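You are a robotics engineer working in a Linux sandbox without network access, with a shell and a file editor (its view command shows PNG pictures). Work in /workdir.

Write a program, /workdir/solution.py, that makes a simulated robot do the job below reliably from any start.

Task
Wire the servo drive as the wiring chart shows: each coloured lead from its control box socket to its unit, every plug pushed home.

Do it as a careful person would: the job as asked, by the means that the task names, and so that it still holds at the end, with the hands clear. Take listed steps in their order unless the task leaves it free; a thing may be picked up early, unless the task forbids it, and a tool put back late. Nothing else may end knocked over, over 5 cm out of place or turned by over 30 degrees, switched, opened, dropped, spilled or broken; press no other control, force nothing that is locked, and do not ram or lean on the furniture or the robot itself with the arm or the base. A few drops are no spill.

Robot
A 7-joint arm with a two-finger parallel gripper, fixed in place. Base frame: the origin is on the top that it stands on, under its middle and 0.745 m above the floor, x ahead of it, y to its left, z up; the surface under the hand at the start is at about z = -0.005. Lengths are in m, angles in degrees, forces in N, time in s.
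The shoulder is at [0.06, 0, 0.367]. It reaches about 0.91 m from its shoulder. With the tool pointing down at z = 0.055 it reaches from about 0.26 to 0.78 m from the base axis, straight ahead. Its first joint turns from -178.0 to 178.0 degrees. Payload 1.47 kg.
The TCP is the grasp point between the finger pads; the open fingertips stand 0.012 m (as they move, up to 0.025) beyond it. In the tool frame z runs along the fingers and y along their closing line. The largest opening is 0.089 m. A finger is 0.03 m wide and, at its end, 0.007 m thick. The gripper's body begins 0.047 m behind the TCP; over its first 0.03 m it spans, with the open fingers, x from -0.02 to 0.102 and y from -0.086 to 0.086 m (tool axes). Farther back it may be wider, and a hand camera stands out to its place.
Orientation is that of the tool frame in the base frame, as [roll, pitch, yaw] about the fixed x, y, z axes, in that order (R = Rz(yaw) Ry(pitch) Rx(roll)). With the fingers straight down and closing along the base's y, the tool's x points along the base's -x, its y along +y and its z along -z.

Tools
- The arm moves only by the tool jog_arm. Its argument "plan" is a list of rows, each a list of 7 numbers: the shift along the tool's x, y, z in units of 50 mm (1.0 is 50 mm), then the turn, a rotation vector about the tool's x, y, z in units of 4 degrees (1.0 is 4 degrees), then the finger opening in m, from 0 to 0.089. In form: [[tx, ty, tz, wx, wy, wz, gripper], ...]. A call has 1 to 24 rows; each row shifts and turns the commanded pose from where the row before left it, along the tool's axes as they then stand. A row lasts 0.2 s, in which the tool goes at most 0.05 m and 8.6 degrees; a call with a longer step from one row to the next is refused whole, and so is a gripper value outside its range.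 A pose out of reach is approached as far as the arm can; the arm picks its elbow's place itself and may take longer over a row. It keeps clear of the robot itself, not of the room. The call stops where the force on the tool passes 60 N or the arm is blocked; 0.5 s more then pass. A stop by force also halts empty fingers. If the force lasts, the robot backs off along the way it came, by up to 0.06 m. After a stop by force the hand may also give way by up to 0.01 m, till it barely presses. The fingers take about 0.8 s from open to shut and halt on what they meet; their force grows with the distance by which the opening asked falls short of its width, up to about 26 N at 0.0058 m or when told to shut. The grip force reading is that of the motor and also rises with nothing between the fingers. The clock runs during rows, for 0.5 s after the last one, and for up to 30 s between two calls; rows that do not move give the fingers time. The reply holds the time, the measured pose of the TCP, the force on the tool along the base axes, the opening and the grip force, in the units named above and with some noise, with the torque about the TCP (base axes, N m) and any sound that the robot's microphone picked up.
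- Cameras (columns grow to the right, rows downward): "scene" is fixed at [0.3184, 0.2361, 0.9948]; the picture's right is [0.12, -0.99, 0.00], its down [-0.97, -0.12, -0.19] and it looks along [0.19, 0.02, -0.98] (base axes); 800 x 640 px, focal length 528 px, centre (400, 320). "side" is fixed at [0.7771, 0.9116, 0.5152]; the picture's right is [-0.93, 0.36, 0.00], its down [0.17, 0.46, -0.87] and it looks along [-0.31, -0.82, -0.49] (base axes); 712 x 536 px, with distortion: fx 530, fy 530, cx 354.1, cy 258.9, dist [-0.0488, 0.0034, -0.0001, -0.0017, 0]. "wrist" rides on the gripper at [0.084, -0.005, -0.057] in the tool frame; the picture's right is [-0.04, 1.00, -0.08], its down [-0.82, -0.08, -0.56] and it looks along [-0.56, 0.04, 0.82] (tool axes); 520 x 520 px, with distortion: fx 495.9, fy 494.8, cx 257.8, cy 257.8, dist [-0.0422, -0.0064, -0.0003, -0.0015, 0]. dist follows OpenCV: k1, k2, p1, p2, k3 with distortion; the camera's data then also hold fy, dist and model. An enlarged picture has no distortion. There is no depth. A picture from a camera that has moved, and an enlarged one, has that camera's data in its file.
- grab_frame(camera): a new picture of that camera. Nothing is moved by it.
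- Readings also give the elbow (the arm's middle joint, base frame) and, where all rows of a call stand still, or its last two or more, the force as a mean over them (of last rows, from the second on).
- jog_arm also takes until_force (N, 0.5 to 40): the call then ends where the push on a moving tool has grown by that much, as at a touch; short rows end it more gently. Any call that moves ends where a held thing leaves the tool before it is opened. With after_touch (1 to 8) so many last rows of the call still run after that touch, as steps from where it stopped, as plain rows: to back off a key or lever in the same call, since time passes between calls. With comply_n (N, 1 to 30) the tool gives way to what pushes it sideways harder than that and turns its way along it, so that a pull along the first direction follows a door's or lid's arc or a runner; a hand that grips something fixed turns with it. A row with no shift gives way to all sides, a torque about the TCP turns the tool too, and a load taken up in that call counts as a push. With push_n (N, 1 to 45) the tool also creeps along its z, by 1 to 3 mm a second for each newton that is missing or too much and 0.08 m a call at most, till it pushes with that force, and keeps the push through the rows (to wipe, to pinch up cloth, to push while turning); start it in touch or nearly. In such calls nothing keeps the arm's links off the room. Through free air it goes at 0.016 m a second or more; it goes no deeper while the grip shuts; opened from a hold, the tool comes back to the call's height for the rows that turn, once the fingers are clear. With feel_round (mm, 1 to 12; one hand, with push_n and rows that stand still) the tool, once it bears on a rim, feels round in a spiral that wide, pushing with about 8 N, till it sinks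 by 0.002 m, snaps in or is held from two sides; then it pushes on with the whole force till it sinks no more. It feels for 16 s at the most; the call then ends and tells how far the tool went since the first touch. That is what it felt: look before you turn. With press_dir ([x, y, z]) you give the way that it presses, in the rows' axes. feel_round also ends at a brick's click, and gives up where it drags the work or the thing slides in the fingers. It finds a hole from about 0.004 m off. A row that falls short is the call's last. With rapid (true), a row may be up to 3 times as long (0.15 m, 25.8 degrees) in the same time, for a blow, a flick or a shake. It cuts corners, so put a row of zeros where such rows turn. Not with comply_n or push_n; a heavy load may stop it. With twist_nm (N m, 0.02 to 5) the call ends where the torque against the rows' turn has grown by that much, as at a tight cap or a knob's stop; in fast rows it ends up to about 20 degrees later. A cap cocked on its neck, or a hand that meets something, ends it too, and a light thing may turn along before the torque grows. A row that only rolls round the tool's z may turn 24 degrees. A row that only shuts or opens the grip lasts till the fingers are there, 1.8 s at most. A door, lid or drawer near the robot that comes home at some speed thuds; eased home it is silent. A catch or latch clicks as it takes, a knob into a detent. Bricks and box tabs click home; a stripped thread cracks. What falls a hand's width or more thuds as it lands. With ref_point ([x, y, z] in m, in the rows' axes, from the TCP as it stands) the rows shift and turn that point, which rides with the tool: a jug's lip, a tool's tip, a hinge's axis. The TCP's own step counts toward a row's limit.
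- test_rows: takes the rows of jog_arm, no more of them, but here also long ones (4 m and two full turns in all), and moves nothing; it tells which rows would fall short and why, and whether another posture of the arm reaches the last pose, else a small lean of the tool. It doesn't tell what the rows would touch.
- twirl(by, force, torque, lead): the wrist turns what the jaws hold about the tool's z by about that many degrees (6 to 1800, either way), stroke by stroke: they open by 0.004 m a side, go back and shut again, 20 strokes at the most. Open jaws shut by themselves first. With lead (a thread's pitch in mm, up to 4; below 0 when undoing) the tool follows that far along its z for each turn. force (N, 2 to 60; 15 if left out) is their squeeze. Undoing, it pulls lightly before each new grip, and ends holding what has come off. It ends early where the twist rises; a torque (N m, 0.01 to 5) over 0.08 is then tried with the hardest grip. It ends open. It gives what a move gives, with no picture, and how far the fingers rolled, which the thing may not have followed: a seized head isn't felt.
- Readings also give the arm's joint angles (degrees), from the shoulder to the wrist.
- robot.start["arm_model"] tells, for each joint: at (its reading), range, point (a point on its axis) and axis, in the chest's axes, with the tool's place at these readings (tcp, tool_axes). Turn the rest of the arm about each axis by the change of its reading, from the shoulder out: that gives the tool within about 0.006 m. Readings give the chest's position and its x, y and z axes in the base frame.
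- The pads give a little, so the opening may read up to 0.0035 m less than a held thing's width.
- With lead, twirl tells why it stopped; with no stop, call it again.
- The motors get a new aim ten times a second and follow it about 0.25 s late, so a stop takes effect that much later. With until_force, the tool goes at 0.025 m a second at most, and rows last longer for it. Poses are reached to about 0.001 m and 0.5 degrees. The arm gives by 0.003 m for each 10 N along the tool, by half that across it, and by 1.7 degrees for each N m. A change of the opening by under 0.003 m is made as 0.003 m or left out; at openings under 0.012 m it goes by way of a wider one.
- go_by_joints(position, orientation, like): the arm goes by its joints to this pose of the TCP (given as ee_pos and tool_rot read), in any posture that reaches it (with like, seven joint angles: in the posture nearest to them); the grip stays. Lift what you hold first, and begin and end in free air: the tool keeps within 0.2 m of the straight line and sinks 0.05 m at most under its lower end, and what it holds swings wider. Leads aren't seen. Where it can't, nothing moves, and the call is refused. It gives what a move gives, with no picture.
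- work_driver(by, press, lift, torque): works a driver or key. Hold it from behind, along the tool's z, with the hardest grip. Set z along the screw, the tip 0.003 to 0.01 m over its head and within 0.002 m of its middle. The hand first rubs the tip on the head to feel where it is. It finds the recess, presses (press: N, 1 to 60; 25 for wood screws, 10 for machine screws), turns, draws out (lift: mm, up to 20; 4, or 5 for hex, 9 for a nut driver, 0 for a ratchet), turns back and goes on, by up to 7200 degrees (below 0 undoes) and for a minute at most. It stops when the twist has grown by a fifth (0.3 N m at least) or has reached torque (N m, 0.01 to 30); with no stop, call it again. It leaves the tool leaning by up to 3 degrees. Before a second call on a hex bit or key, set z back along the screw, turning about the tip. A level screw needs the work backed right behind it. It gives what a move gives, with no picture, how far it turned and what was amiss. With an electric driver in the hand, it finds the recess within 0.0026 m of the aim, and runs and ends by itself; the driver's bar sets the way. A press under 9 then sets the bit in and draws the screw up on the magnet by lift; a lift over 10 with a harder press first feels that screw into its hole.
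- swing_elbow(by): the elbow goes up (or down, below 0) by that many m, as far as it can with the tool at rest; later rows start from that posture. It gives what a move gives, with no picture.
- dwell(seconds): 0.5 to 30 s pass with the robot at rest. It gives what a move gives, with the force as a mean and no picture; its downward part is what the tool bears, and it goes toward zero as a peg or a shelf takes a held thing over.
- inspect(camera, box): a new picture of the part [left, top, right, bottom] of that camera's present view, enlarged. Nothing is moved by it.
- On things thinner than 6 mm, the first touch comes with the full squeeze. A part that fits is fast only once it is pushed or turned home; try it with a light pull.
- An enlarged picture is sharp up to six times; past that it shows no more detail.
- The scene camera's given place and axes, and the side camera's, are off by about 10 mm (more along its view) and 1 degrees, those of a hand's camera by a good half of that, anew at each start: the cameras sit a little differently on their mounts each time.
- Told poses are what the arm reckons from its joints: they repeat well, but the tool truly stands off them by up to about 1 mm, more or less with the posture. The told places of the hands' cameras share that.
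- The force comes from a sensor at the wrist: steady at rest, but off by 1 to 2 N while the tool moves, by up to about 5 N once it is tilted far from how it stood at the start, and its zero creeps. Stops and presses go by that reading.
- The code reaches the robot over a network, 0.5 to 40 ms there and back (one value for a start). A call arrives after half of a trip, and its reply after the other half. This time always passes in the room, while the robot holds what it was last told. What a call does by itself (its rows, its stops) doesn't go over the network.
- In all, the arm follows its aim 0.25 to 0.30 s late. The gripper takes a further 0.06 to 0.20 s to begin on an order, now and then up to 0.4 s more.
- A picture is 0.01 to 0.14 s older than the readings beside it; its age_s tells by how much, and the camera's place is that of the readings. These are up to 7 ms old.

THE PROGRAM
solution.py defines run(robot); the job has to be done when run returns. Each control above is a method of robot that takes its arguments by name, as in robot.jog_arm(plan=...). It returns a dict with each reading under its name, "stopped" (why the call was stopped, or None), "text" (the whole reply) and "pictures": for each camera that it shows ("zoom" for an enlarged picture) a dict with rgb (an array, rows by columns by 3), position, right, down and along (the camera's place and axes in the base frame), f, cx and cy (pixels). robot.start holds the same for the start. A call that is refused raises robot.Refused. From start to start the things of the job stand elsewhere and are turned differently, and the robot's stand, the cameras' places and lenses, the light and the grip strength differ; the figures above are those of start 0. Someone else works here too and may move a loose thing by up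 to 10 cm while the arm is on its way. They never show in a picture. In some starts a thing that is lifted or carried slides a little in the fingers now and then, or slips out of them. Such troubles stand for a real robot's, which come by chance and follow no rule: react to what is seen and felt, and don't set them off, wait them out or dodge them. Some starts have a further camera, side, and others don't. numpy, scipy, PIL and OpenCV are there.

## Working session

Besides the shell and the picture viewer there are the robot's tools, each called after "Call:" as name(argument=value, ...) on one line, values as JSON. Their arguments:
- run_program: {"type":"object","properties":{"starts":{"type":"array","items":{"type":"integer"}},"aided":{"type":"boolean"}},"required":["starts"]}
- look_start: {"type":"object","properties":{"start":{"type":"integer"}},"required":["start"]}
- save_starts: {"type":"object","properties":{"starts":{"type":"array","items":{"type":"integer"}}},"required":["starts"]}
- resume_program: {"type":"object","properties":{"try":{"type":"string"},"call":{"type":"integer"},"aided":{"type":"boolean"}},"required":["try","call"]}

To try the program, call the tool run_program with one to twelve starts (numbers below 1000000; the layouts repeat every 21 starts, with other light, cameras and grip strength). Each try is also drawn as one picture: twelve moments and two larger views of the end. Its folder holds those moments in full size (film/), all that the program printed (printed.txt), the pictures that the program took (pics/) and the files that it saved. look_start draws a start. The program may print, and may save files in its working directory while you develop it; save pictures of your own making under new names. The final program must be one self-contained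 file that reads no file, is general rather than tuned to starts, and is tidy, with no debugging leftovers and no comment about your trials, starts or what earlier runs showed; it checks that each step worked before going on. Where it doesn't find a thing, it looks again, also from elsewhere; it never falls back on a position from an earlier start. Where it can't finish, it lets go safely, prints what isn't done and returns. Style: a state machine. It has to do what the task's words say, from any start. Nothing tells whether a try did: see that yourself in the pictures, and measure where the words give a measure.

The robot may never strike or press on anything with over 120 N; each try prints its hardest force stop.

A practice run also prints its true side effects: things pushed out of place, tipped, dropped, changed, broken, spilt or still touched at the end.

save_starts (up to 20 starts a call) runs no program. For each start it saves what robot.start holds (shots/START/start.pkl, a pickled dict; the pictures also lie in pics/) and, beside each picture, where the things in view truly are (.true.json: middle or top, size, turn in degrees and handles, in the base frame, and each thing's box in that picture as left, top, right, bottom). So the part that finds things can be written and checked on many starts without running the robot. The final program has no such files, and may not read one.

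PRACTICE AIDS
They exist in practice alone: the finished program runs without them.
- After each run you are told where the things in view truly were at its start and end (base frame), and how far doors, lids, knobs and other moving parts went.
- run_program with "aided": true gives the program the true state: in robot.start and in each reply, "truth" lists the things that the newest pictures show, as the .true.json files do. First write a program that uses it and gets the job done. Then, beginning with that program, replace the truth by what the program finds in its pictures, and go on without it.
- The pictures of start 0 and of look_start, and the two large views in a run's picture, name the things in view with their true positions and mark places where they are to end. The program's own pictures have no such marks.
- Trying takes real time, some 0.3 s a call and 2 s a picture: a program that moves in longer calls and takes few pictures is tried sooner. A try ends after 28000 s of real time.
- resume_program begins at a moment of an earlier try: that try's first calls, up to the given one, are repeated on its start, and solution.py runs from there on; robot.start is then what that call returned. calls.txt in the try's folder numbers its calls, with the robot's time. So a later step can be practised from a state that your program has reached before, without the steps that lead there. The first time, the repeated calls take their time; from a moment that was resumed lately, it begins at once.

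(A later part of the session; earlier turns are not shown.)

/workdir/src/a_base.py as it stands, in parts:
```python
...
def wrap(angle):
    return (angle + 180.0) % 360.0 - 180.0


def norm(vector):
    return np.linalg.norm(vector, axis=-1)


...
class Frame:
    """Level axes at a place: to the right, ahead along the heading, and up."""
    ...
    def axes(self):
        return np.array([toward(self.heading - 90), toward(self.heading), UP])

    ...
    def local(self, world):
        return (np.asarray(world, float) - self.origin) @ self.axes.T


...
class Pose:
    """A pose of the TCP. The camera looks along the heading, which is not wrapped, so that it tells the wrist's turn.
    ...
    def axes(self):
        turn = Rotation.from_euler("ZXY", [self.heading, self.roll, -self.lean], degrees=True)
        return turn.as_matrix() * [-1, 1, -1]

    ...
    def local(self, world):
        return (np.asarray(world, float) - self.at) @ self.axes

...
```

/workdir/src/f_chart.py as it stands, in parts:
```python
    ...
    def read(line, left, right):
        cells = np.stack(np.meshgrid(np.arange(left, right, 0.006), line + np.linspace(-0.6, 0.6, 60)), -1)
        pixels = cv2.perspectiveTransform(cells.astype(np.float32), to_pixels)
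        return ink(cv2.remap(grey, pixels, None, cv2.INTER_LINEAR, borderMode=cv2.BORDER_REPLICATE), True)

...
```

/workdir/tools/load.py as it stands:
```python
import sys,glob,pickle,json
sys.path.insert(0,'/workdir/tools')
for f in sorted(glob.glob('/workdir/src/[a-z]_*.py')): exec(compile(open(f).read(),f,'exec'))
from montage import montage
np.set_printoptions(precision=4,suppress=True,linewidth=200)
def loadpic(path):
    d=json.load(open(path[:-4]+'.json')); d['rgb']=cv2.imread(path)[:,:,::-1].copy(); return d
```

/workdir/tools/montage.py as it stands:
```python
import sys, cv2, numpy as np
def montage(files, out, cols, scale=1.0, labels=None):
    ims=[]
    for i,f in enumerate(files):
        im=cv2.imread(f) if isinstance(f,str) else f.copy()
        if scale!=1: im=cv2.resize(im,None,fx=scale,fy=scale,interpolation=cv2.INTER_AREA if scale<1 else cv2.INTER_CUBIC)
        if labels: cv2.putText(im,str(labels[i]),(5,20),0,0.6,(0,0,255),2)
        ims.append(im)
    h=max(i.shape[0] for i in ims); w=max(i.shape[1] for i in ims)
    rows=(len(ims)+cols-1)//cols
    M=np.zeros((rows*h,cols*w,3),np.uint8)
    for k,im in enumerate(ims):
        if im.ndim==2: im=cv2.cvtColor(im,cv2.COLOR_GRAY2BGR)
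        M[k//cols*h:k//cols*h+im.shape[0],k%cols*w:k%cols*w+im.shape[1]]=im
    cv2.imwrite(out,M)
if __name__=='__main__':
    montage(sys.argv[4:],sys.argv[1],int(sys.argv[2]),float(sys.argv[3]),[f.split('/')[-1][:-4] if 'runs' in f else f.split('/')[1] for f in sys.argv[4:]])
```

Call:
run_program(starts=[0,2,3,4,6,10], aided=true)

```text
start 0: the program ran to its end; ended at 837 s after 425 calls; force stops 0; side effects: none; picture: runs/013_start0/film.png
truly, at the start (base frame, m): red lead middle [0.375, 0.22, -0.001]; red plug middle [0.485, 0.28, 0.003], turned -87.0 degrees; red plug middle [0.461, 0.112, 0.003], turned -119.0 degrees; blue lead middle [0.517, 0.464, -0.003]; blue plug middle [0.638, 0.49, 0.003], turned -113.0 degrees; blue plug middle [0.571, 0.337, 0.003], turned -133.0 degrees; green lead middle [0.442, 0.286, -0.003]; green plug middle [0.561, 0.288, 0.003], turned -119.0 degrees; green plug middle [0.504, 0.183, 0.003], turned -119.0 degrees; yellow lead middle [0.331, 0.096, -0.003]; yellow plug middle [0.462, 0.047, 0.003], turned -135.0 degrees; yellow plug middle [0.335, 0.001, 0.003], turned -109.0 degrees; wiring chart middle [0.738, -0.015, 0.192], turned -135.0 degrees; pattern weight middle [0.387, -0.447, 0.017], turned -69.0 degrees
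truly, at the end (base frame, m): red lead middle [0.621, 0.306, 0.022]; red plug middle [0.759, 0.333, 0.037], turned -129.0 degrees; red plug middle [0.62, 0.159, 0.037], turned -129.0 degrees; blue lead middle [0.565, 0.248, 0.015]; blue plug middle [0.687, 0.243, 0.037], turned -129.0 degrees; blue plug middle [0.594, 0.127, 0.037], turned -129.0 degrees; green lead middle [0.42, 0.078, 0.011]; green plug middle [0.568, 0.094, 0.037], turned -129.0 degrees; green plug middle [0.36, -0.079, 0.003], turned -179.0 degrees; yellow lead middle [0.432, 0.087, 0.015]; yellow plug middle [0.542, 0.062, 0.037], turned -129.0 degrees; yellow plug middle [0.474, -0.022, 0.037], turned -129.0 degrees
seated 8

start 2: the program ran to its end; ended at 1103 s after 585 calls; force stops 0; side effects: drive red lead is still touched; picture: runs/013_start2/film.png
truly, at the start (base frame, m): red lead middle [0.111, -0.509, 0.0]; red plug middle [0.212, -0.413, 0.004], turned -61.0 degrees; red plug middle [0.211, -0.582, 0.004], turned -97.0 degrees; blue lead middle [0.212, -0.15, -0.001]; blue plug middle [0.345, -0.123, 0.004], turned -119.0 degrees; blue plug middle [0.268, -0.249, 0.004], turned -92.0 degrees; green lead middle [0.187, -0.409, -0.001]; green plug middle [0.302, -0.387, 0.004], turned -106.0 degrees; green plug middle [0.276, -0.434, 0.004], turned -71.0 degrees; yellow lead middle [0.047, -0.637, -0.001]; yellow plug middle [0.164, -0.61, 0.004], turned -103.0 degrees; yellow plug middle [0.13, -0.72, 0.004], turned -120.0 degrees
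truly, at the end (base frame, m): red lead middle [0.162, -0.41, 0.014]; red plug middle [0.138, -0.298, 0.004], turned -30.0 degrees; red plug middle [0.324, -0.399, 0.04], turned -86.0 degrees; blue lead middle [0.233, -0.356, 0.017]; blue plug middle [0.339, -0.292, 0.041], turned -95.0 degrees; blue plug middle [0.328, -0.439, 0.04], turned -94.0 degrees; green lead middle [0.117, -0.434, -0.001]; green plug middle [0.231, -0.396, 0.004], turned -100.0 degrees; green plug middle [0.21, -0.478, 0.004], turned -81.0 degrees; yellow lead middle [0.214, -0.581, 0.018]; yellow plug middle [0.32, -0.526, 0.041], turned -95.0 degrees; yellow plug middle [0.312, -0.631, 0.041], turned -95.0 degrees; wiring chart middle [0.549, -0.45, 0.212], turned -95.0 degrees
no snap blue 5 [ -0.8 -12.6   0.6] [ -1.5 -12.7   5.5]
119 insert no snap
no snap blue 5 [  0.2 -11.5   0.6] [ -0.4 -11.4   4.9]
158 insert no snap
no snap blue 5 [ -2.1 -12.5   1.2] [ -2.8 -13.5   6.2]
223 insert no snap
no snap yellow 6 [  1.8 -12.5   0.8] [ -1.7 -12.4   3.9]
323 insert no snap
no snap yellow 6 [  0.6 -15.2   2. ] [ -2.8 -12.6   1.9]
387 insert no snap
no snap red 0 [  0.2 -14.7   0.8] [-1.8 -8.7  2.8]
527 insert no snap
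546 lay_out the arm did not get there (stopped in row 2: the force on the tool changed by as much as was asked; the commanded pose now lies on the row's line, as far along as the tool got)
566 lay_out the arm did not get there (stopped in row 1: the force on the tool changed by as much as was asked; the commanded pose now lies on the row's line, as far along as the tool got)
585 lay_out the arm did not get there (stopped in row 1: the force on the tool changed by as much as was asked; the commanded pose now lies on the row's line, as far along as the tool got)

start 3: the program ran to its end; ended at 618 s after 326 calls; force stops 0; side effects: none; picture: runs/013_start3/film.png
truly, at the start (base frame, m): red lead middle [0.234, -0.528, 0.003]; red plug middle [0.337, -0.466, 0.007], turned -87.0 degrees; red plug middle [0.341, -0.585, 0.007], turned -90.0 degrees; blue lead middle [0.221, -0.239, 0.001]; blue plug middle [0.318, -0.158, 0.007], turned -92.0 degrees; blue plug middle [0.319, -0.351, 0.007], turned -120.0 degrees; green lead middle [0.216, -0.48, 0.003]; green plug middle [0.32, -0.425, 0.007], turned -100.0 degrees; green plug middle [0.314, -0.563, 0.007], turned -97.0 degrees; yellow lead middle [0.145, -0.552, 0.004]; yellow plug middle [0.249, -0.502, 0.008], turned -107.0 degrees; yellow plug middle [0.236, -0.662, 0.007], turned -119.0 degrees; wiring chart middle [0.583, -0.422, 0.218], turned -91.0 degrees
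truly, at the end (base frame, m): red lead middle [0.287, -0.253, 0.025]; red plug middle [0.381, -0.146, 0.043], turned -92.0 degrees; red plug middle [0.378, -0.364, 0.044], turned -92.0 degrees; blue lead middle [0.28, -0.331, 0.02]; blue plug middle [0.383, -0.26, 0.044], turned -92.0 degrees; blue plug middle [0.376, -0.408, 0.044], turned -92.0 degrees; green lead middle [0.172, -0.475, 0.003]; green plug middle [0.284, -0.411, 0.007], turned -90.0 degrees; green plug middle [0.263, -0.554, 0.007], turned -92.0 degrees; yellow lead middle [0.269, -0.55, 0.024]; yellow plug middle [0.374, -0.496, 0.044], turned -92.0 degrees; yellow plug middle [0.37, -0.6, 0.043], turned -92.0 degrees
142 approach the lead is not where it was, or can't be gripped
153 approach the lead is not where it was, or can't be gripped
no snap red 4 [  2.  -13.   -0.7] [-1.9 -7.4  0.8]
302 insert no snap
306 survey the arm did not get there (out of reach)
310 survey the arm did not get there (out of reach)
314 survey the arm did not get there (out of reach)
318 survey the arm did not get there (out of reach)
322 survey the arm did not get there (out of reach)
326 survey the arm did not get there (out of reach)

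start 4: the program ran to its end; ended at 430 s after 255 calls; force stops 0; side effects: the hand isn't clear of drive blue lead b; picture: runs/013_start4/film.png
truly, at the start (base frame, m): red lead middle [0.315, 0.063, -0.005]; red plug middle [0.427, 0.106, -0.001], turned -99.0 degrees; red plug middle [0.406, -0.014, 0.0], turned -99.0 degrees; blue lead middle [0.505, 0.397, -0.006]; blue plug middle [0.602, 0.319, -0.001], turned -157.0 degrees; blue plug middle [0.521, 0.314, -0.001], turned -114.0 degrees; green lead middle [0.487, 0.181, -0.006]; green plug middle [0.611, 0.217, -0.001], turned -99.0 degrees; green plug middle [0.564, 0.123, -0.001], turned -76.0 degrees; yellow lead middle [0.287, -0.006, -0.005]; yellow plug middle [0.388, -0.07, -0.001], turned -152.0 degrees; yellow plug middle [0.282, -0.125, -0.001], turned -153.0 degrees
truly, at the end (base frame, m): red lead middle [0.315, 0.063, -0.005]; red plug middle [0.427, 0.106, -0.001], turned -99.0 degrees; red plug middle [0.406, -0.014, 0.0], turned -99.0 degrees; blue lead middle [0.525, 0.164, 0.01]; blue plug middle [0.648, 0.149, 0.033], turned -133.0 degrees; blue plug middle [0.544, 0.042, 0.032], turned -132.0 degrees; green lead middle [0.487, 0.181, -0.006]; green plug middle [0.611, 0.217, -0.001], turned -99.0 degrees; green plug middle [0.564, 0.123, -0.001], turned -76.0 degrees; yellow lead middle [0.287, -0.006, -0.005]; yellow plug middle [0.388, -0.07, -0.001], turned -152.0 degrees; yellow plug middle [0.282, -0.125, -0.001], turned -153.0 degrees; wiring chart middle [0.703, -0.075, 0.202], turned -135.0 degrees
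no snap blue 1 [  0.1 -11.4   2. ] [-0.  -4.6  3.6]
135 insert no snap
150 pick the fingers met something
165 pick the fingers met something
180 pick the fingers met something
195 pick the fingers met something
210 pick the fingers met something
225 pick the fingers met something
240 pick the fingers met something
255 pick the fingers met something

start 6: the program ran to its end; ended at 806 s after 441 calls; force stops 0; side effects: drive yellow lead a is still touched; picture: runs/013_start6/film.png
truly, at the start (base frame, m): red lead middle [0.486, -0.396, -0.004]; red plug middle [0.507, -0.29, 0.0], turned -43.0 degrees; red plug middle [0.593, -0.338, 0.0], turned -36.0 degrees; blue lead middle [0.349, -0.091, -0.005]; blue plug middle [0.404, 0.004, 0.0], turned -77.0 degrees; blue plug middle [0.475, -0.095, 0.0], turned -51.0 degrees; green lead middle [0.557, -0.239, -0.001]; green plug middle [0.517, -0.186, 0.0], turned -48.0 degrees; green plug middle [0.599, -0.225, 0.0], turned -27.0 degrees; yellow lead middle [0.558, -0.448, -0.005]; yellow plug middle [0.533, -0.317, 0.0], turned -19.0 degrees; yellow plug middle [0.68, -0.4, 0.0], turned -37.0 degrees; wiring chart middle [0.657, 0.047, 0.184], turned -45.0 degrees
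truly, at the end (base frame, m): red lead middle [0.371, -0.076, 0.018]; red plug middle [0.367, 0.066, 0.035], turned -49.0 degrees; red plug middle [0.513, -0.1, 0.035], turned -49.0 degrees; blue lead middle [0.416, -0.142, 0.012]; blue plug middle [0.443, -0.02, 0.035], turned -48.0 degrees; blue plug middle [0.541, -0.132, 0.035], turned -48.0 degrees; green lead middle [0.682, -0.346, 0.013]; green plug middle [0.743, -0.362, 0.035], turned -48.0 degrees; green plug middle [0.659, -0.332, 0.0], turned 138.0 degrees; yellow lead middle [0.556, -0.308, 0.012]; yellow plug middle [0.594, -0.2, 0.034], turned -45.0 degrees; yellow plug middle [0.667, -0.276, 0.035], turned -48.0 degrees; wiring chart middle [0.657, 0.047, 0.184], turned -45.0 degrees
259 lay_out the arm did not get there (out of reach)
no snap yellow 3 [  0.4 -12.6  -0.8] [-1.2 -5.7  2. ]
328 insert no snap
343 pick the fingers met something
359 pick the fingers met something
377 pick the fingers don't hold the lead 0.0107
393 pick the fingers met something
409 pick the fingers met something
425 pick the fingers met something
441 pick the fingers met something

start 10: the program ran to its end; ended at 504 s after 292 calls; force stops 0; side effects: drive blue lead is still touched; picture: runs/013_start10/film.png
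truly, at the start (base frame, m): red lead middle [0.672, 0.214, 0.001]; red plug middle [0.609, 0.317, 0.007], turned 2.0 degrees; red plug middle [0.728, 0.321, 0.007], turned 2.0 degrees; blue lead middle [0.306, 0.077, 0.001]; blue plug middle [0.183, 0.103, 0.007], turned 44.0 degrees; blue plug middle [0.292, 0.207, 0.007], turned 40.0 degrees; green lead middle [0.464, 0.126, 0.001]; green plug middle [0.392, 0.21, 0.007], turned 12.0 degrees; green plug middle [0.472, 0.242, 0.007], turned 14.0 degrees; yellow lead middle [0.804, -0.005, 0.001]; yellow plug middle [0.686, 0.048, 0.007], turned 50.0 degrees; yellow plug middle [0.838, 0.127, 0.007], turned 9.0 degrees; wiring chart middle [0.535, 0.482, 0.202], turned -2.0 degrees; binding reel middle [0.069, 0.558, 0.011], turned -12.0 degrees
truly, at the end (base frame, m): red lead middle [0.672, 0.214, 0.001]; red plug middle [0.609, 0.317, 0.007], turned 2.0 degrees; red plug middle [0.728, 0.321, 0.007], turned 2.0 degrees; blue lead middle [0.393, 0.192, 0.023]; blue plug middle [0.328, 0.292, 0.046], turned -5.0 degrees; blue plug middle [0.476, 0.29, 0.043], turned -4.0 degrees; green lead middle [0.464, 0.126, 0.001]; green plug middle [0.392, 0.21, 0.007], turned 12.0 degrees; green plug middle [0.472, 0.242, 0.007], turned 14.0 degrees; yellow lead middle [0.804, -0.005, 0.001]; yellow plug middle [0.686, 0.048, 0.007], turned 50.0 degrees; yellow plug middle [0.838, 0.127, 0.007], turned 9.0 degrees; wiring chart middle [0.535, 0.482, 0.202], turned -2.0 degrees; binding reel middle [0.069, 0.558, 0.011], turned -12.0 degrees
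no snap blue 5 [ -0.2 -13.2  -0.7] [ -1.6 -13.2   3.8]
129 insert no snap
no snap blue 5 [ -0.5 -10.1   0.9] [ 1.  -8.7  3.8]
166 insert no snap
no snap blue 5 [ -0.2 -11.7   0.8] [ 1.3 -8.5  2.7]
202 insert no snap
217 pick the fingers don't hold the lead 0.0
232 pick the fingers don't hold the lead 0.0
247 pick the fingers don't hold the lead 0.0
262 pick the fingers don't hold the lead 0.0
277 pick the fingers don't hold the lead 0.0
292 pick the fingers don't hold the lead 0.0
```

```bash
cd /workdir && cat > tools/ins.py <<'E'
import sys,re
for spec in sys.argv[1:]:
    d,*idx=spec.split(':')
    t=open(f'runs/{d}/trace.txt').read()
    for i,m in enumerate(re.finditer(r'(INSERT[^\n]*)\n(?:  \d+ [^\n]*\n)*(\[\[.*?\]\])',t,re.S)):
        print(d,i,m.group(1))
        if idx and str(i) in idx[0].split(','): print(re.sub(r' +',' ',m.group(2)))
E
python tools/ins.py 013_start0:0,1,7 013_start2:0,1 013_start4:1 013_start10:0,2 013_start3 013_start6
```

```text
013_start0 0 INSERT yellow 3 0 [  0.7 -11.5   0.1] [ 0.2 -1.5  0.8] snap
[[ 6. 0.4 -11.1 0.3 0.4 -4.4 0.7 15.6]
 [ 8. 0.4 -11.1 0.3 1.4 -7.8 3.6 15.6]
 [ 8. 0.5 -10.9 0.6 0.6 -6.6 1.3 15.6]
 [ 12. 0.4 -8. 0.9 -0.4 -5. 0.4 15.6]
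 [ 16. 0.2 -6.7 0.9 0.8 -11.9 3. 15.6]
 [ 20. 0.4 -5.4 0.8 0.5 -16.2 3.1 15.6]
 [ 24. 0.4 -1.3 1.1 -0.1 -15.6 0.8 15.6]
 [ 0. 0.3 -1.3 0.9 -2.1 -3.2 -5.1 15.6]
 [ 0. 0.2 -1.4 0.9 -2. -2.1 -4.1 15.6]
 [ 0. 0.2 -1.5 0.8 -0.4 -2.7 -1.9 15.6]
 [ -3. 0.2 -1.5 0.7 -1.2 2.3 -4.2 15.6]
 [ -3. 0.2 -1.6 0.6 0.7 2.8 -1.9 15.6]
 [ 0. 0.1 -1.9 0.4 1.1 2.3 1.1 15.6]]
013_start0 1 INSERT yellow 6 -25 [ -0.6 -10.5  -0.2] [-0.9 -1.   0.3] snap
[[ 6. -0.6 -10.3 -0.1 -0.8 -4.3 1.8 15.6]
 [ 8. -0.8 -10.2 0. 0.3 -7.8 3.8 15.6]
 [ 8. -0.8 -10.1 0.1 -0.1 -7. 1.5 15.6]
 [ 12. -0.7 -7.3 0.5 -1.1 -6.6 0.6 15.6]
 [ 16. -1. -6.2 0.6 0. -13. 1.6 15.6]
 [ 20. -1. -5.3 0.6 0.7 -17.6 3.6 15.6]
 [ 24. -0.8 -0.8 0.7 -0.6 -14.7 0.4 15.6]
 [ 0. -0.6 -0.8 0.6 -2.7 -1.6 -6.4 15.6]
 [ 0. -0.8 -0.9 0.4 -1.2 -2.7 -2. 15.6]
 [ 0. -0.9 -1. 0.3 0.2 1.1 -3.1 15.6]
 [ -3. -1. -1. 0.2 1.6 1.4 -0.1 15.6]
 [ -3. -0.8 -1.1 0.5 0.6 2.9 -0.9 15.6]
 [ 0. -0.7 -1. 0.6 0.6 0.4 0.4 15.6]]
013_start0 2 INSERT blue 5 25 [  0.9 -10.4   0.8] [ 1.5 -0.5  1.7] snap
013_start0 3 INSERT blue 1 0 [ 0.2 -4.9 -0.2] [0.3 1.  0.1] snap
013_start0 4 INSERT red 4 25 [ -0.6 -11.9   1.1] [ 0.8 -1.5  1. ] snap
013_start0 5 INSERT red 0 0 [-0.2 -8.7 -0.4] [-0.1 -0.3 -0.3] snap
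013_start0 6 INSERT green 2 0 [  0.5 -11.7  -0.5] [ 0.4 -2.2  0.2] snap
013_start0 7 INSERT green 7 -25 [-0.8 -8.  -0. ] [-1.  -3.2 -0. ] snap
[[ 6. -0.8 -7.9 0.1 -0.8 -5.9 2.3 15.6]
 [ 8. -0.7 -7.8 0.3 -1.9 -6.5 0.4 15.6]
 [ 8. -0.8 -7.6 0.3 -1.3 -7.5 0.6 15.6]
 [ 12. -0.8 -5.4 0.6 -1.1 -7.1 0.3 15.6]
 [ 16. -0.9 -3. 0.3 -0.5 -12. 2.8 15.6]
 [ 0. -0.9 -3. 0.3 0.5 -2.2 -5.4 15.6]
 [ 0. -1. -3. 0.2 2.1 -2.4 -3.5 15.6]
 [ 0. -1. -3.2 -0. 1.9 0.8 -2.5 15.6]
 [ -3. -1.1 -3.2 -0.1 1.5 1.5 -0.4 15.6]
 [ -3. -1.1 -3.2 -0.1 1.5 1.5 -0.5 15.6]
 [ 0. -1.1 -3.2 -0.1 1.5 1.5 -0.5 15.6]
 [ -4. -1. -3.3 -0.1 0.7 2.7 -1.1 15.6]
 [ -6. -0.8 -3.4 -0. -0. 6. -2.8 15.6]
 [ -8. -1. -4. -0.1 1.1 6.5 -0.5 15.6]
 [-10. -0.8 -5.5 -0.1 0.4 6.5 -0.1 15.6]
 [-12. -1. -12.1 -0.4 -0.5 1.9 2.8 15.6]
 [-14. 0. -20.5 -1.1 -0.2 0. 0.3 15.6]
 [-17. -0.2 -29. -1.4 -0.3 0. 0.2 15.6]
 [-20. 0.4 -39.5 -2. -0.1 -0.2 0.1 15.6]]
013_start2 0 INSERT blue 1 0 [ -0.1 -10.2   1.2] [-0.9 -0.2  1.6] snap
[[ 6. -0.1 -10.1 1.2 -0.9 -3.4 1.2 16.5]
 [ 8. -0.3 -9.7 1.5 -2.7 -6.8 1.7 16.5]
 [ 8. -0.6 -8.7 1.6 -0.4 -5.5 0.5 16.5]
 [ 12. -0.8 -8.1 1.5 -0.2 -8. 0.7 16.5]
 [ 16. -0.7 -6.1 1.8 -2.7 -11.1 2.6 16.5]
 [ 20. -0.8 -4.7 1.8 -3.3 -15.7 4. 16.5]
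 [ 24. -1. -4.2 2.1 -1.6 -19.4 2.6 16.5]
 [ 28. -1.1 0.1 2. -0.1 -18.5 -0.2 16.5]
 [ 0. -1. -0.1 1.7 3.1 -6.1 -5. 16.5]
 [ 0. -0.9 -0.2 1.6 2.8 -3.1 -3.9 16.5]
 [ 0. -0.9 -0.2 1.6 0.5 -3.3 -1.2 16.5]
 [ -3. -0.9 -0.3 1.5 3. 1.2 -3.9 16.5]
 [ -3. -0.8 -0.4 1.4 0.3 2.3 -1.3 16.5]
 [ 0. -0.8 -0.4 1.4 -1.2 1.4 2.1 16.5]]
013_start2 1 INSERT blue 5 25 [ -0.8 -12.6   0.6] [ -1.5 -12.7   5.5] 
[[ 6. -1. -12.6 1.5 0. -6.5 1.6 16.5]
 [ 8. -1. -12.6 1.4 0. -6.7 1.6 16.5]
 [ 8. -0.9 -12.5 1.6 -0.3 -8. 0.1 16.5]
 [ 12. -0.9 -12.4 1.7 -0.3 -11.8 1.3 16.5]
 [ 16. -0.9 -12.3 1.7 -0.2 -15.7 2.5 16.5]
 [ 20. -0.9 -12.3 1.8 -0.3 -19.7 3.9 16.5]
 [ 24. -0.9 -12.1 2. 0. -23.1 2.5 16.5]
 [ 28. -0.9 -12. 2.3 0.2 -28. 1.6 16.5]
 [ 30. -0.7 -11.9 2.3 -0.9 -30.3 2.6 16.5]
 [ 30. -0.9 -11.9 2.4 0.5 -27.5 -1.5 16.5]
 [ 0. -1.4 -12.4 5.1 0. -4.3 -0.4 16.5]
 [ 0. -1.4 -12.7 5.5 0. -0.7 0.1 16.5]
 [ 0. -1.5 -12.7 5.5 0. -0.3 0.1 16.5]
 [ -3. -1.1 -14.7 5.9 -0. 0.1 0.2 16.5]
 [ -3. -1.1 -15.4 5.6 0.1 0.1 0.1 16.5]
 [ 0. -1. -15.4 5.5 0.1 0.1 0.1 16.5]]
013_start2 2 INSERT blue 5 25 [  0.2 -11.5   0.6] [ -0.4 -11.4   4.9] 
013_start2 3 INSERT blue 5 25 [ -2.1 -12.5   1.2] [ -2.8 -13.5   6.2] 
013_start2 4 INSERT blue 5 0 [ 0.5 -6.7 -0.4] [2.3 3.6 1.2] snap
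013_start2 5 INSERT yellow 6 -25 [  1.8 -12.5   0.8] [ -1.7 -12.4   3.9] 
013_start2 6 INSERT yellow 6 -25 [  0.6 -15.2   2. ] [ -2.8 -12.6   1.9] 
013_start2 7 INSERT yellow 6 0 [-0.4 -7.3  0.6] [-2.   3.4  1.4] snap
013_start2 8 INSERT yellow 3 0 [ -0.  -12.6   1.2] [ 2.2 -1.   1.7] snap
013_start2 9 INSERT red 0 0 [  0.2 -14.7   0.8] [-1.8 -8.7  2.8] 
013_start4 0 INSERT blue 5 -25 [  0.5 -13.4  -0.9] [-1.  -2.4  1. ] snap
013_start4 1 INSERT blue 1 0 [  0.1 -11.4   2. ] [-0.  -4.6  3.6] 
[[ 6. 0.1 -11.7 1.9 2.3 -5.1 3.5 15.5]
 [ 8. 0.3 -11.1 2.4 -0.1 -5.3 1.7 15.5]
 [ 8. 0.2 -10.7 3. 0.3 -6.3 2.1 15.5]
 [ 12. 0. -10.1 3.4 1.5 -10.4 3.9 15.5]
 [ 16. 0.1 -7.1 3.5 -0.4 -9.1 2.1 15.5]
 [ 20. 0.2 -5.7 3.7 0.7 -15.4 3.9 15.5]
 [ 24. 0.1 -4.9 3.9 1.3 -20.1 5.9 15.5]
 [ 28. 0.1 -4.4 4.1 1.2 -24.9 4.4 15.5]
 [ 30. 0.1 -4.2 4.2 1.5 -27.4 3.9 15.5]
 [ 30. 0.1 -4.2 4.2 0.7 -28.6 2.5 15.5]
 [ 0. 0.3 -4.3 3.8 -5. -5.6 -9.3 15.5]
 [ 0. 0.2 -4.5 3.7 -3.5 -3.1 -6.6 15.5]
 [ 0. -0. -4.6 3.6 -1.7 -2.2 -5.1 15.5]
 [ -3. -0.1 -4.6 3.5 -1.4 0.1 -5.5 15.5]
 [ -3. -0. -4.6 3.3 0.8 2. -1.4 15.5]
 [ 0. -0.1 -4.6 3.3 2.3 0.9 0.2 15.5]]
013_start10 0 INSERT blue 1 0 [ -0.3 -10.4   0.3] [-0.4 -0.8  0.7] snap
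[[ 6. -0.4 -10.3 0.4 0.2 -4.8 1.9 16.4]
 [ 8. -0.8 -8.6 0.8 1.1 -4.3 0.8 16.4]
 [ 8. -0.5 -7.1 1.1 1.4 -3.8 0.2 16.4]
 [ 12. -0.1 -5.4 0.9 -2. -9.3 4.3 16.4]
 [ 16. -0.3 -4.3 0.9 -1.8 -12.2 3.4 16.4]
 [ 20. -0.5 -0.7 1. 0.9 -10.8 0.1 16.4]
 [ 0. -0.5 -0.7 0.8 2. -3.2 -3.2 16.4]
 [ 0. -0.4 -0.8 0.7 1.6 -0.2 -3.1 16.4]
 [ 0. -0.4 -0.8 0.7 1.3 0.3 -3.1 16.4]
 [ -3. -0.2 -0.9 0.6 -1.7 0.6 -0.2 16.4]
 [ -3. -0.3 -0.9 0.5 0. 4. -1.9 16.4]
 [ 0. -0.3 -0.9 0.6 -1.1 0.6 0.2 16.4]]
013_start10 1 INSERT blue 5 25 [ -0.2 -13.2  -0.7] [ -1.6 -13.2   3.8] 
013_start10 2 INSERT blue 5 25 [ -0.5 -10.1   0.9] [ 1.  -8.7  3.8] 
[[ 6. -0. -9.9 1.1 0.1 -4.8 0.9 16.8]
 [ 8. -0. -9.8 1.2 -0.3 -7.8 1.6 16.8]
 [ 8. -0. -9.8 1.2 0.1 -7.2 -0.1 16.8]
 [ 12. -0. -9.7 1.3 0.4 -12.2 1.6 16.8]
 [ 16. -0.1 -9.5 1.5 -0.4 -16.2 3.1 16.8]
 [ 20. -0.1 -9.5 1.7 0.1 -18.3 1.7 16.8]
 [ 24. 0. -9.4 1.7 -0.7 -22.5 3.3 16.8]
 [ 28. 0. -9.3 2. -0. -26.6 2.7 16.8]
 [ 30. 0.1 -9.1 2. -0.5 -30.4 4. 16.8]
 [ 30. 0.2 -9.1 2. 0.6 -28.2 0.7 16.8]
 [ 0. 0.8 -8.6 4.1 3.2 -2.2 -7. 16.8]
 [ 0. 1.1 -8.7 3.9 1.1 -2.7 -3. 16.8]
 [ 0. 1. -8.7 3.8 1.4 -1.9 -1.2 16.8]
 [ -3. 0.6 -11. 3.8 -0. -0.2 -0.1 16.8]
 [ -3. 0.9 -12.7 3.8 -0.2 -0.1 -0.4 16.8]
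 [ 0. 0.2 -13.4 3.6 -0.2 0.1 -0.3 16.8]]
013_start10 3 INSERT blue 5 25 [ -0.2 -11.7   0.8] [ 1.3 -8.5  2.7] 
013_start3 0 INSERT blue 1 0 [ -0.6 -10.6   0.9] [-0.8 -1.8  1.3] snap
013_start3 1 INSERT blue 5 25 [ 1.2 -4.2  1.6] [ 1.6 -0.2  1.7] snap
013_start3 2 INSERT yellow 6 -25 [ -1.2 -10.   -0.7] [-1.4 -3.  -0.6] snap
013_start3 3 INSERT yellow 3 0 [ 1.2 -6.6  2.5] [ 1.2 -1.3  2.2] snap
013_start3 4 INSERT red 0 0 [-1.4 -3.9  1.7] [-1.7 -0.5  1.7] snap
013_start3 5 INSERT red 4 -25 [  2.  -13.   -0.7] [-1.9 -7.4  0.8] 
013_start6 0 INSERT blue 1 0 [ -0.6 -12.6   1.3] [-0.9 -2.9  2.1] snap
013_start6 1 INSERT blue 5 -25 [ -0.5 -17.6  -0.2] [-1.  -6.9  1.2] snap
013_start6 2 INSERT red 0 0 [ -0.2 -10.2   2.7] [-0.4 -0.3  3.1] snap
013_start6 3 INSERT red 4 25 [  1.  -12.3   1.4] [ 1.5 -2.   2.2] snap
013_start6 4 INSERT green 7 -25 [ -0.7 -11.1   1.8] [-1.1 -1.4  2.4] snap
013_start6 5 INSERT yellow 6 -25 [  0.7 -10.7   1. ] [ 0.3 -1.8  1.4] snap
013_start6 6 INSERT yellow 3 0 [  0.4 -12.6  -0.8] [-1.2 -5.7  2. ] 
```

```bash
cd /workdir && cat > /tmp/g.py <<'E'
exec(open('tools/load.py').read())
ims=[];lb=[]
for s in (0,2,3,4,6,10):
  K=pickle.load(open(f'runs/013_start{s}/kept.pkl','rb'))
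  for k in K:
    if k['tag'] in('gripped','carried') and k['plug']:
        P=Pose(**k['pose']);G=Pose(**k['grip']);exp=G.local(k['plug'][0])
        T=[t for t in k['truth'] if t['name']==k['colour']+' plug']
        if not T: print(s,k['n'],'none'); continue
        t=min(T,key=lambda t:norm(t['centre']-P.at))
        print((s,k['n'],k['colour'],k['socket'],(exp*1000).round(1).tolist()) if k['tag']=='gripped' else '->',((P.local(t['centre'])-exp)*1000).round(1),t['tilt']-90,round(wrap(t['yaw']+90-P.heading)),k['width'],end=' ' if k['tag']=='gripped' else '\n')
        if s in(2,10,6) and len(ims)<40: ims.append(k['picture']['rgb'][220:,150:370,::-1].copy());lb.append(f"{s} {k['n']} {t['tilt']-90}")
montage(ims,'view/a.png',10,0.78,lb)
E
python /tmp/g.py
```

```text
(0, 53, 'yellow', 3, [-9.0, -0.0, 18.4]) [-2.7 -0.1  0.6] 0 -1 0.0156 -> [-2.  -0.6  1. ] 0 0 0.0156
(0, 86, 'yellow', 6, [-9.0, 0.0, 21.7]) [-1.9  0.5  0.5] 0 -1 0.0156 -> [-0.8 -1.3  0.5] 0 -1 0.0156
(0, 146, 'blue', 5, [-9.0, -0.0, 21.7]) [ 0.4 -0.4  1.2] 0 0 0.0156 -> [-0.9 -0.7  1.6] 0 -1 0.0156
(0, 204, 'blue', 1, [-9.0, 0.0, 18.4]) [2.  0.6 0.1] 0 0 0.0156 -> [ 0.6 -0.3  0.5] 2 -1 0.0156
(0, 265, 'red', 4, [-9.0, -0.0, 21.7]) [-1.1  0.1  1.5] 0 -1 0.0156 -> [-1.6  0.   2.3] 3 0 0.0156
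(0, 298, 'red', 0, [-9.0, -0.0, 18.4]) [ 0.   1.  -0.1] 0 0 0.016 -> [-0.8 -1.4  0.6] 0 0 0.016
(0, 358, 'green', 2, [-9.0, 0.0, 18.4]) [-3.   0.3  0.2] 0 0 0.0156 -> [-2.6 -0.5  0.5] 0 0 0.0156
(0, 392, 'green', 7, [-9.0, -0.0, 21.7]) [-1.1  1.4  0.3] 0 0 0.0156 -> [-1.8 -1.   0.5] 0 -1 0.0156
(2, 61, 'blue', 1, [-9.0, 0.0, 18.4]) [ 1.3 -0.5  2. ] 0 0 0.0165 -> [1.7 0.  1.4] 0 0 0.0165
(2, 98, 'blue', 5, [-9.0, -0.0, 21.7]) [ 2.2 -0.4  2.7] 0 0 0.0165 -> [ 2.4 -0.3  3. ] 3 0 0.0165
(2, 137, 'blue', 5, [-9.0, 0.0, 21.5]) [ 1.9 -0.6  1.6] 0 0 0.0165 -> [ 2.3 -0.1  1.2] 0 0 0.0165
(2, 202, 'blue', 5, [-9.0, -0.0, 21.7]) [2.3 0.2 2.4] 0 -1 0.0165 -> [ 2.5 -0.9  3.8] 0 0 0.0165
(2, 241, 'blue', 5, [-9.0, 0.0, 24.6]) [ 5.  -0.1  0.3] 0 0 0.0165 -> [ 4.6 -0.2 -0. ] 0 0 0.0165
(2, 302, 'yellow', 6, [-9.0, 0.0, 21.7]) [ 2.2 -0.   0.7] -2 0 0.0165 -> [ 1.5 -0.5  0.6] -2 0 0.0165
(2, 366, 'yellow', 6, [-9.0, -0.0, 21.7]) [-0.1 -0.7  3.3] 0 0 0.0165 -> [-0.8 -0.6  3.5] 4 -1 0.0165
(2, 405, 'yellow', 6, [-9.0, -0.0, 24.6]) [ 4.4 -0.1  0. ] 0 0 0.0165 -> [3.7 0.1 0. ] 0 0 0.0165
(2, 442, 'yellow', 3, [-9.0, 0.0, 18.4]) [1.2 0.6 1.2] -1 0 0.0165 -> [ 1.2 -0.4  1.2] -1 1 0.0165
(2, 506, 'red', 0, [-9.0, 0.0, 18.4]) [-1.  -0.5  1.8] -1 0 0.0165 -> [-1.1 -0.1  2.1] -1 0 0.0165
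(3, 53, 'blue', 1, [-9.0, -0.0, 18.4]) [-0.2 -0.3  1.3] 0 1 0.0167 -> [ 0.3 -0.8  1.5] 0 0 0.0163
(3, 84, 'blue', 5, [-9.0, 0.0, 21.7]) [ 1.6 -0.6  1.5] 0 -1 0.0167 -> [ 1.3 -0.6  0.6] 0 0 0.0163
(3, 115, 'yellow', 6, [-9.0, -0.0, 21.7]) [-0.2 -1.6 -0.6] 0 0 0.0167 -> [ 0.1 -1.3  0.4] 0 0 0.0163
(3, 191, 'yellow', 3, [-9.0, -0.0, 21.7]) [ 0.  -1.1  2.4] 0 0 0.0163 -> [-0.4 -0.6  2. ] 0 0 0.0163
(3, 249, 'red', 0, [-9.0, 0.0, 21.7]) [ 1.1 -1.   1.9] 0 0 0.0163 -> [ 1.  -1.2  1.5] 0 0 0.0163
(3, 280, 'red', 4, [-9.0, -0.0, 21.7]) [1.  0.1 0.6] 0 0 0.0163 -> [-0.2 -0.1  0.7] 0 0 0.0167
(4, 80, 'blue', 5, [-9.0, -0.0, 21.7]) [ 0.1 -0.6  1. ] 0 0 0.0155 -> [-0.4 -0.6  0.8] 0 0 0.0155
(4, 114, 'blue', 1, [-9.0, -0.0, 18.4]) [ 0.7 -0.5  1.8] -2 0 0.0155 -> [ 1.  -0.3  1.9] -2 0 0.0155
(6, 61, 'blue', 1, [-9.0, 0.0, 18.4]) [-2.2  0.2  1.7] 0 0 0.016 -> [-2.2  1.3  1.9] 0 0 0.016
(6, 97, 'blue', 5, [-9.0, -0.0, 21.7]) [-2.9  1.2  1.1] 0 1 0.016 -> [-3.2  0.5  0.7] 0 1 0.016
(6, 158, 'red', 0, [-9.0, -0.0, 18.4]) [0.3 1.1 2.7] 0 0 0.016 -> [0.4 1.5 3. ] 0 0 0.016
(6, 190, 'red', 4, [-9.0, -0.0, 21.7]) [-1.3  1.   1.9] 0 0 0.016 -> [0.5 1.  1.9] 0 1 0.016
(6, 222, 'green', 7, [-9.0, 0.0, 21.7]) [-0.2  1.3  1.1] 0 0 0.016 -> [-0.6  1.4  1.1] 0 0 0.016
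(6, 274, 'yellow', 6, [-9.0, -0.0, 24.1]) [-1.   1.7  0.9] 0 0 0.0165 -> [-1.7  1.7  1.2] 0 1 0.0165
(6, 307, 'yellow', 3, [-9.0, -0.0, 18.4]) [-1.2  0.5  1.7] 0 0 0.016 -> [-0.2  1.2  1.8] 0 1 0.016
(10, 53, 'blue', 1, [-9.0, -0.0, 18.4]) [ 0.5 -0.4  0.2] 0 0 0.0164 -> [ 0.4 -0.5  0.5] 0 0 0.0164
(10, 108, 'blue', 5, [-9.0, -0.0, 21.7]) [ 0.6 -0.6  0.3] -1 -1 0.0168 -> [ 1.1 -0.5  2.3] -3 0 0.0164
(10, 145, 'blue', 5, [-9.0, -0.0, 21.7]) [ 3.8 -0.2 -0.5] -6 0 0.0168 -> [ 4.1 -0.7 -1. ] -5 1 0.0168
(10, 181, 'blue', 5, [-9.0, -0.0, 21.7]) [ 2.6 -0.1 -0.3] -6 0 0.0168 -> [ 2.8 -0.6 -1.1] -5 0 0.0168
```

View /workdir/view/a.png

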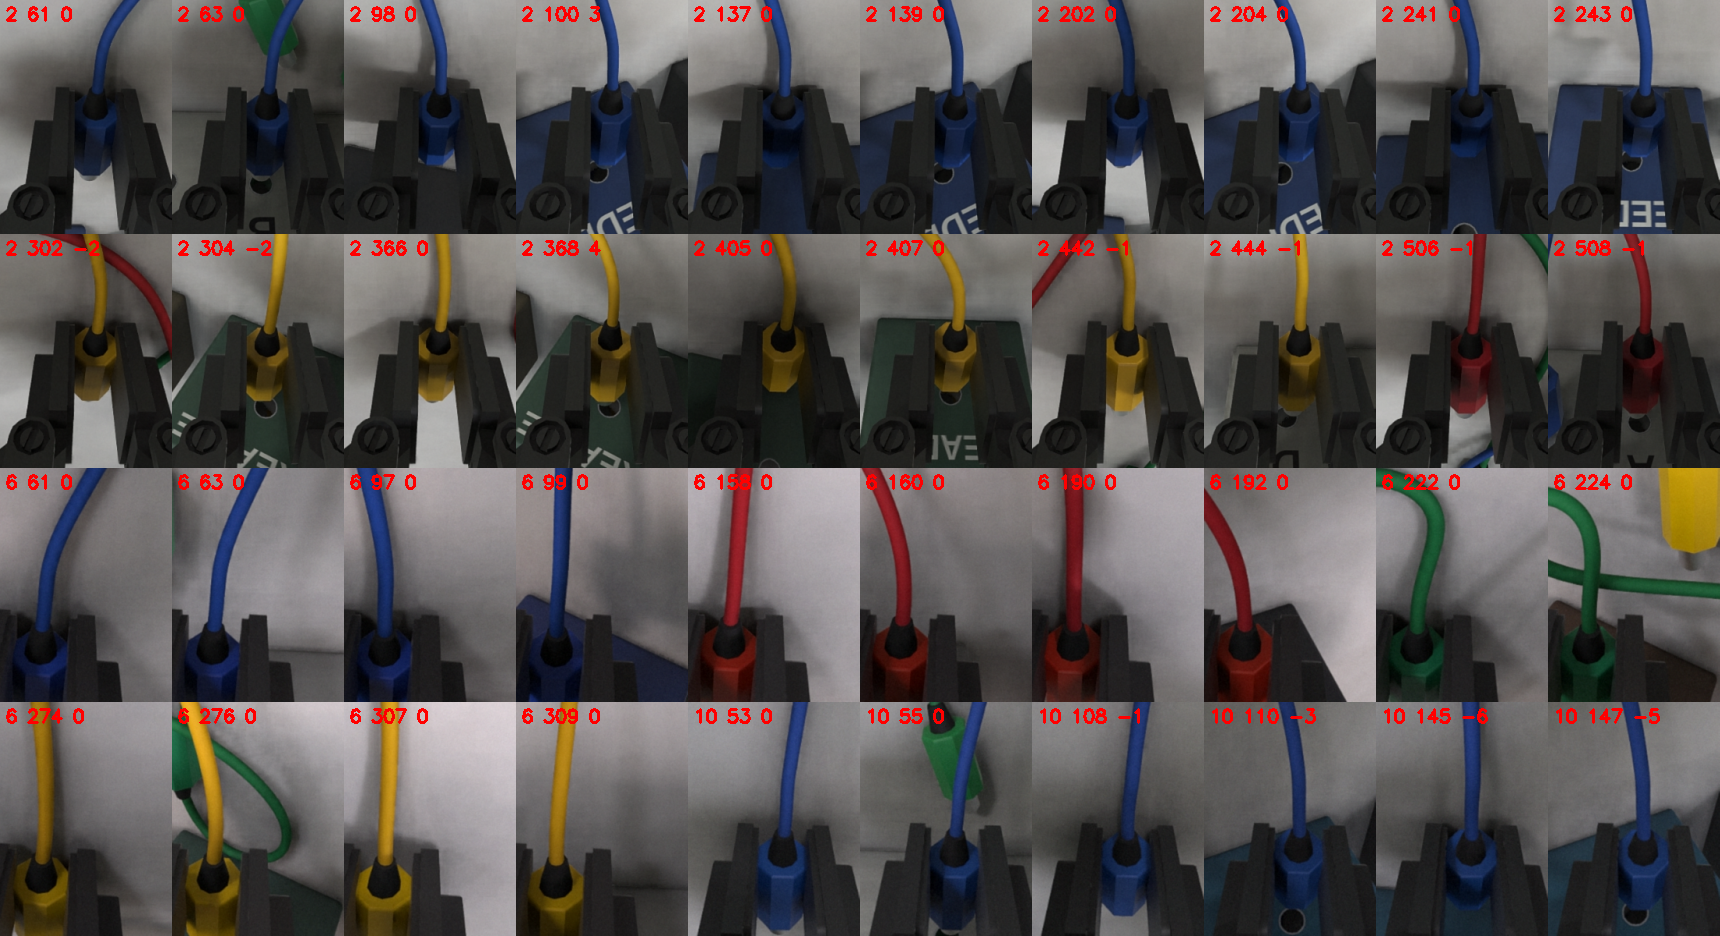

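```bash
cd /workdir && cat > /tmp/g.py <<'E'
exec(open('tools/load.py').read())
for s in (0,2,3,4,6,10):
  K=pickle.load(open(f'runs/013_start{s}/kept.pkl','rb'))
  tb=[k for k in K if k['tag']=='table'][-1]
  out=[];sk=[]
  for k in K:
    if k['tag'] in('gripped',) and k['plug']:
        P=Pose(**k['pose']);G=Pose(**k['grip'])
        t=min([t for t in k['truth'] if t['name']==k['colour']+' plug'],key=lambda t:norm(t['centre']-P.at))
        out.append('%s z%.1f'%((G.local(P.at)*1000).round(1),(t['centre'][2]-k['plug'][0][2])*1000))
    if k['tag']=='seated':
        P=Pose(**k['pose']);row=Frame(**tb['row'])
        t=min([t for t in k['truth'] if t['name']==k['colour']+' plug'],key=lambda t:norm(t['centre']-P.at))
        e=((t['centre']-tb['sockets'][k['socket']])@row.axes.T*1000).round(1)
        if e[1]>-17: sk.append(str(e))
  print(s,' '.join(out)); print('   seated',' '.join(sk))
E
python /tmp/g.py; grep -A5 "STATE pick" runs/013_start2/trace.txt | head -24 | cut -c1-230
```

```text
0 [ 0.8  0.8 -0.3] z-0.2 [ 0.8 -0.2 -0. ] z-0.2 [-0.5 -1.2 -1. ] z-0.2 [-2.   1.8  0.2] z-0.2 [ 0.1  1.1 -1.1] z-0.2 [-0.1 -0.9  0.2] z-0.2 [1.2 0.1 0.1] z-0.2 [ 1.1  0.6 -0.1] z-0.2
   seated [  0.4 -12.1  -0.6] [  0.2 -11.8  -0.2] [  1.  -11.5  -0.5] [  0.6 -11.9  -0.7] [  0.5 -11.3  -0.5] [  1.  -11.4  -0.7] [  0.9 -11.7  -0.6]
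2 [-1.2  0.4 -1. ] z-1.0 [-0.4  1.4 -2. ] z-1.0 [-1.1 -0.6 -0.7] z-1.0 [-1.   2.3 -1.6] z-1.0 [ 0.7 -0.7 -1.2] z-1.0 [ 0.  -0.5 -1.2] z0.0 [ 1.2 -1.6 -2.5] z-1.0 [ 0.3 -0.  -0.6] z-1.0 [-0.7  0.  -1.2] z0.0 [ 1.8  0.  -1.9] z0.0
   seated [ -0.7 -13.7   0.1] [  2.4 -14.9   0.2] [ -1.9 -13.9   0.1] [  2.5 -14.5   0.1]
3 [ 0.2  0.7 -0.9] z-0.4 [-0.6 -0.2 -1.4] z-0.4 [1.6 0.9 0.6] z-0.4 [ 1.   0.6 -2.1] z-0.4 [-0.3  1.  -1.5] z-0.4 [ 0.4 -0.1 -0.5] z-0.4
   seated [ -0.1 -14.6   0.3] [  1.4 -13.    0.4] [ -0.5 -13.9   0.4] [  2.1 -13.5   0.4] [ -0.3 -14.1   0.3]
4 [ 0.4 -0.3  0.5] z-1.5 [ 0.3 -0.5 -1.4] z-0.5
   seated [ -1.  -13.3   0.6]
6 [ 1.6  1.1 -0.8] z-0.9 [-0.   0.1  0.4] z-0.9 [-0.9  0.5 -1.7] z-0.9 [ 0.3  0.9 -0.7] z-0.9 [ 1.   1.1 -0.4] z-0.9 [ 0.7 -0.2 -0.1] z-0.9 [ 0.2  0.1 -0.7] z-0.9
   seated [ -1.7 -13.7  -0. ] [ -1.7 -13.3   0.3] [ -1.6 -13.6  -0.1] [ -0.7 -13.9   0.2] [ -1.6 -13.    0.2] [ -0.9 -13.5   0.2]
10 [-0.5  0.9  0.3] z-0.5 [ 0.3  0.8 -0. ] z-0.5 [-2.4  0.2 -0.3] z0.5 [-0.4  0.1 -0.6] z0.5
   seated [  0.7 -14.5   0.3]
STATE pick
  58 jog_arm {'plan': 5} 97.7 [0.2554, -0.2481, 0.0733] [180.0, 4.5, 177.1] F [0.4, 0.1, 0.0] g 0.024 q [-10, 14, -32, 157, 57, 12, 86] []
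  59 jog_arm {'plan': 13, 'until_force': 4} 100.9 [0.2588, -0.248, 0.0238] [180.0, 4.5, 177.1] F [0.2, 0.1, -0.1] g 0.024 q [-21, 28, -18, 149, 84, 11, 62] []
  60 jog_arm {'plan': 3} 102.4 [0.2588, -0.248, 0.0238] [180.0, 4.5, 177.1] F [0.2, 0.2, 0.0] g 0.0165 q [-21, 28, -18, 149, 84, 11, 62] []
  61 grab_frame {'camera': 'wrist'} []
STATE carry
--
STATE pick
  95 jog_arm {'plan': 5} 168.6 [0.3009, -0.1994, 0.0747] [179.8, 12.3, -158.9] F [0.3, 0.5, -0.1] g 0.0235 q [83, -16, -133, 164, -3, 2, 110] []
  96 jog_arm {'plan': 13, 'until_force': 4} 171.7 [0.3099, -0.195, 0.0263] [179.7, 12.3, -158.9] F [0.2, 0.3, 0.1] g 0.0235 q [106, -28, -154, 160, -1, -9, 109] []
  97 jog_arm {'plan': 3} 173.2 [0.3099, -0.195, 0.0264] [179.7, 12.3, -158.9] F [0.0, 0.2, 0.4] g 0.0165 q [106, -28, -154, 160, -1, -9, 109] []
  98 grab_frame {'camera': 'wrist'} []
STATE carry
--
STATE pick
  134 jog_arm {'plan': 6} 237.9 [0.3049, -0.2862, 0.0734] [180.0, 12.1, 167.1] F [0.2, 0.2, 0.4] g 0.0279 q [94, -20, -153, 154, -23, 0, 154] []
  135 jog_arm {'plan': 13, 'until_force': 4} 241.0 [0.3156, -0.2888, 0.0252] [180.0, 12.1, 167.1] F [0.1, 0.0, 0.7] g 0.0279 q [110, -31, -169, 149, -22, -8, 154] []
  136 jog_arm {'plan': 3} 243.0 [0.3156, -0.2888, 0.0251] [180.0, 12.1, 167.1] F [0.1, -0.1, 0.6] g 0.0165 q [110, -31, -169, 149, -22, -8, 154] []
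  137 grab_frame {'camera': 'wrist'} []
STATE carry
--
STATE pick
  173 jog_arm {'plan': 5} 303.6 [0.2824, -0.2785, 0.0708] [-180.0, -0.1, 173.3] F [0.3, 0.1, 0.3] g 0.0176 q [78, -24, -138, 148, -49, 21, 171] []
  174 jog_arm {'plan': 13, 'until_force': 4} 306.8 [0.282, -0.2784, 0.0216] [-180.0, -0.1, 173.3] F [0.3, -0.1, 0.1] g 0.0176 q [100, -30, -162, 145, -54, 11, 176] []
```

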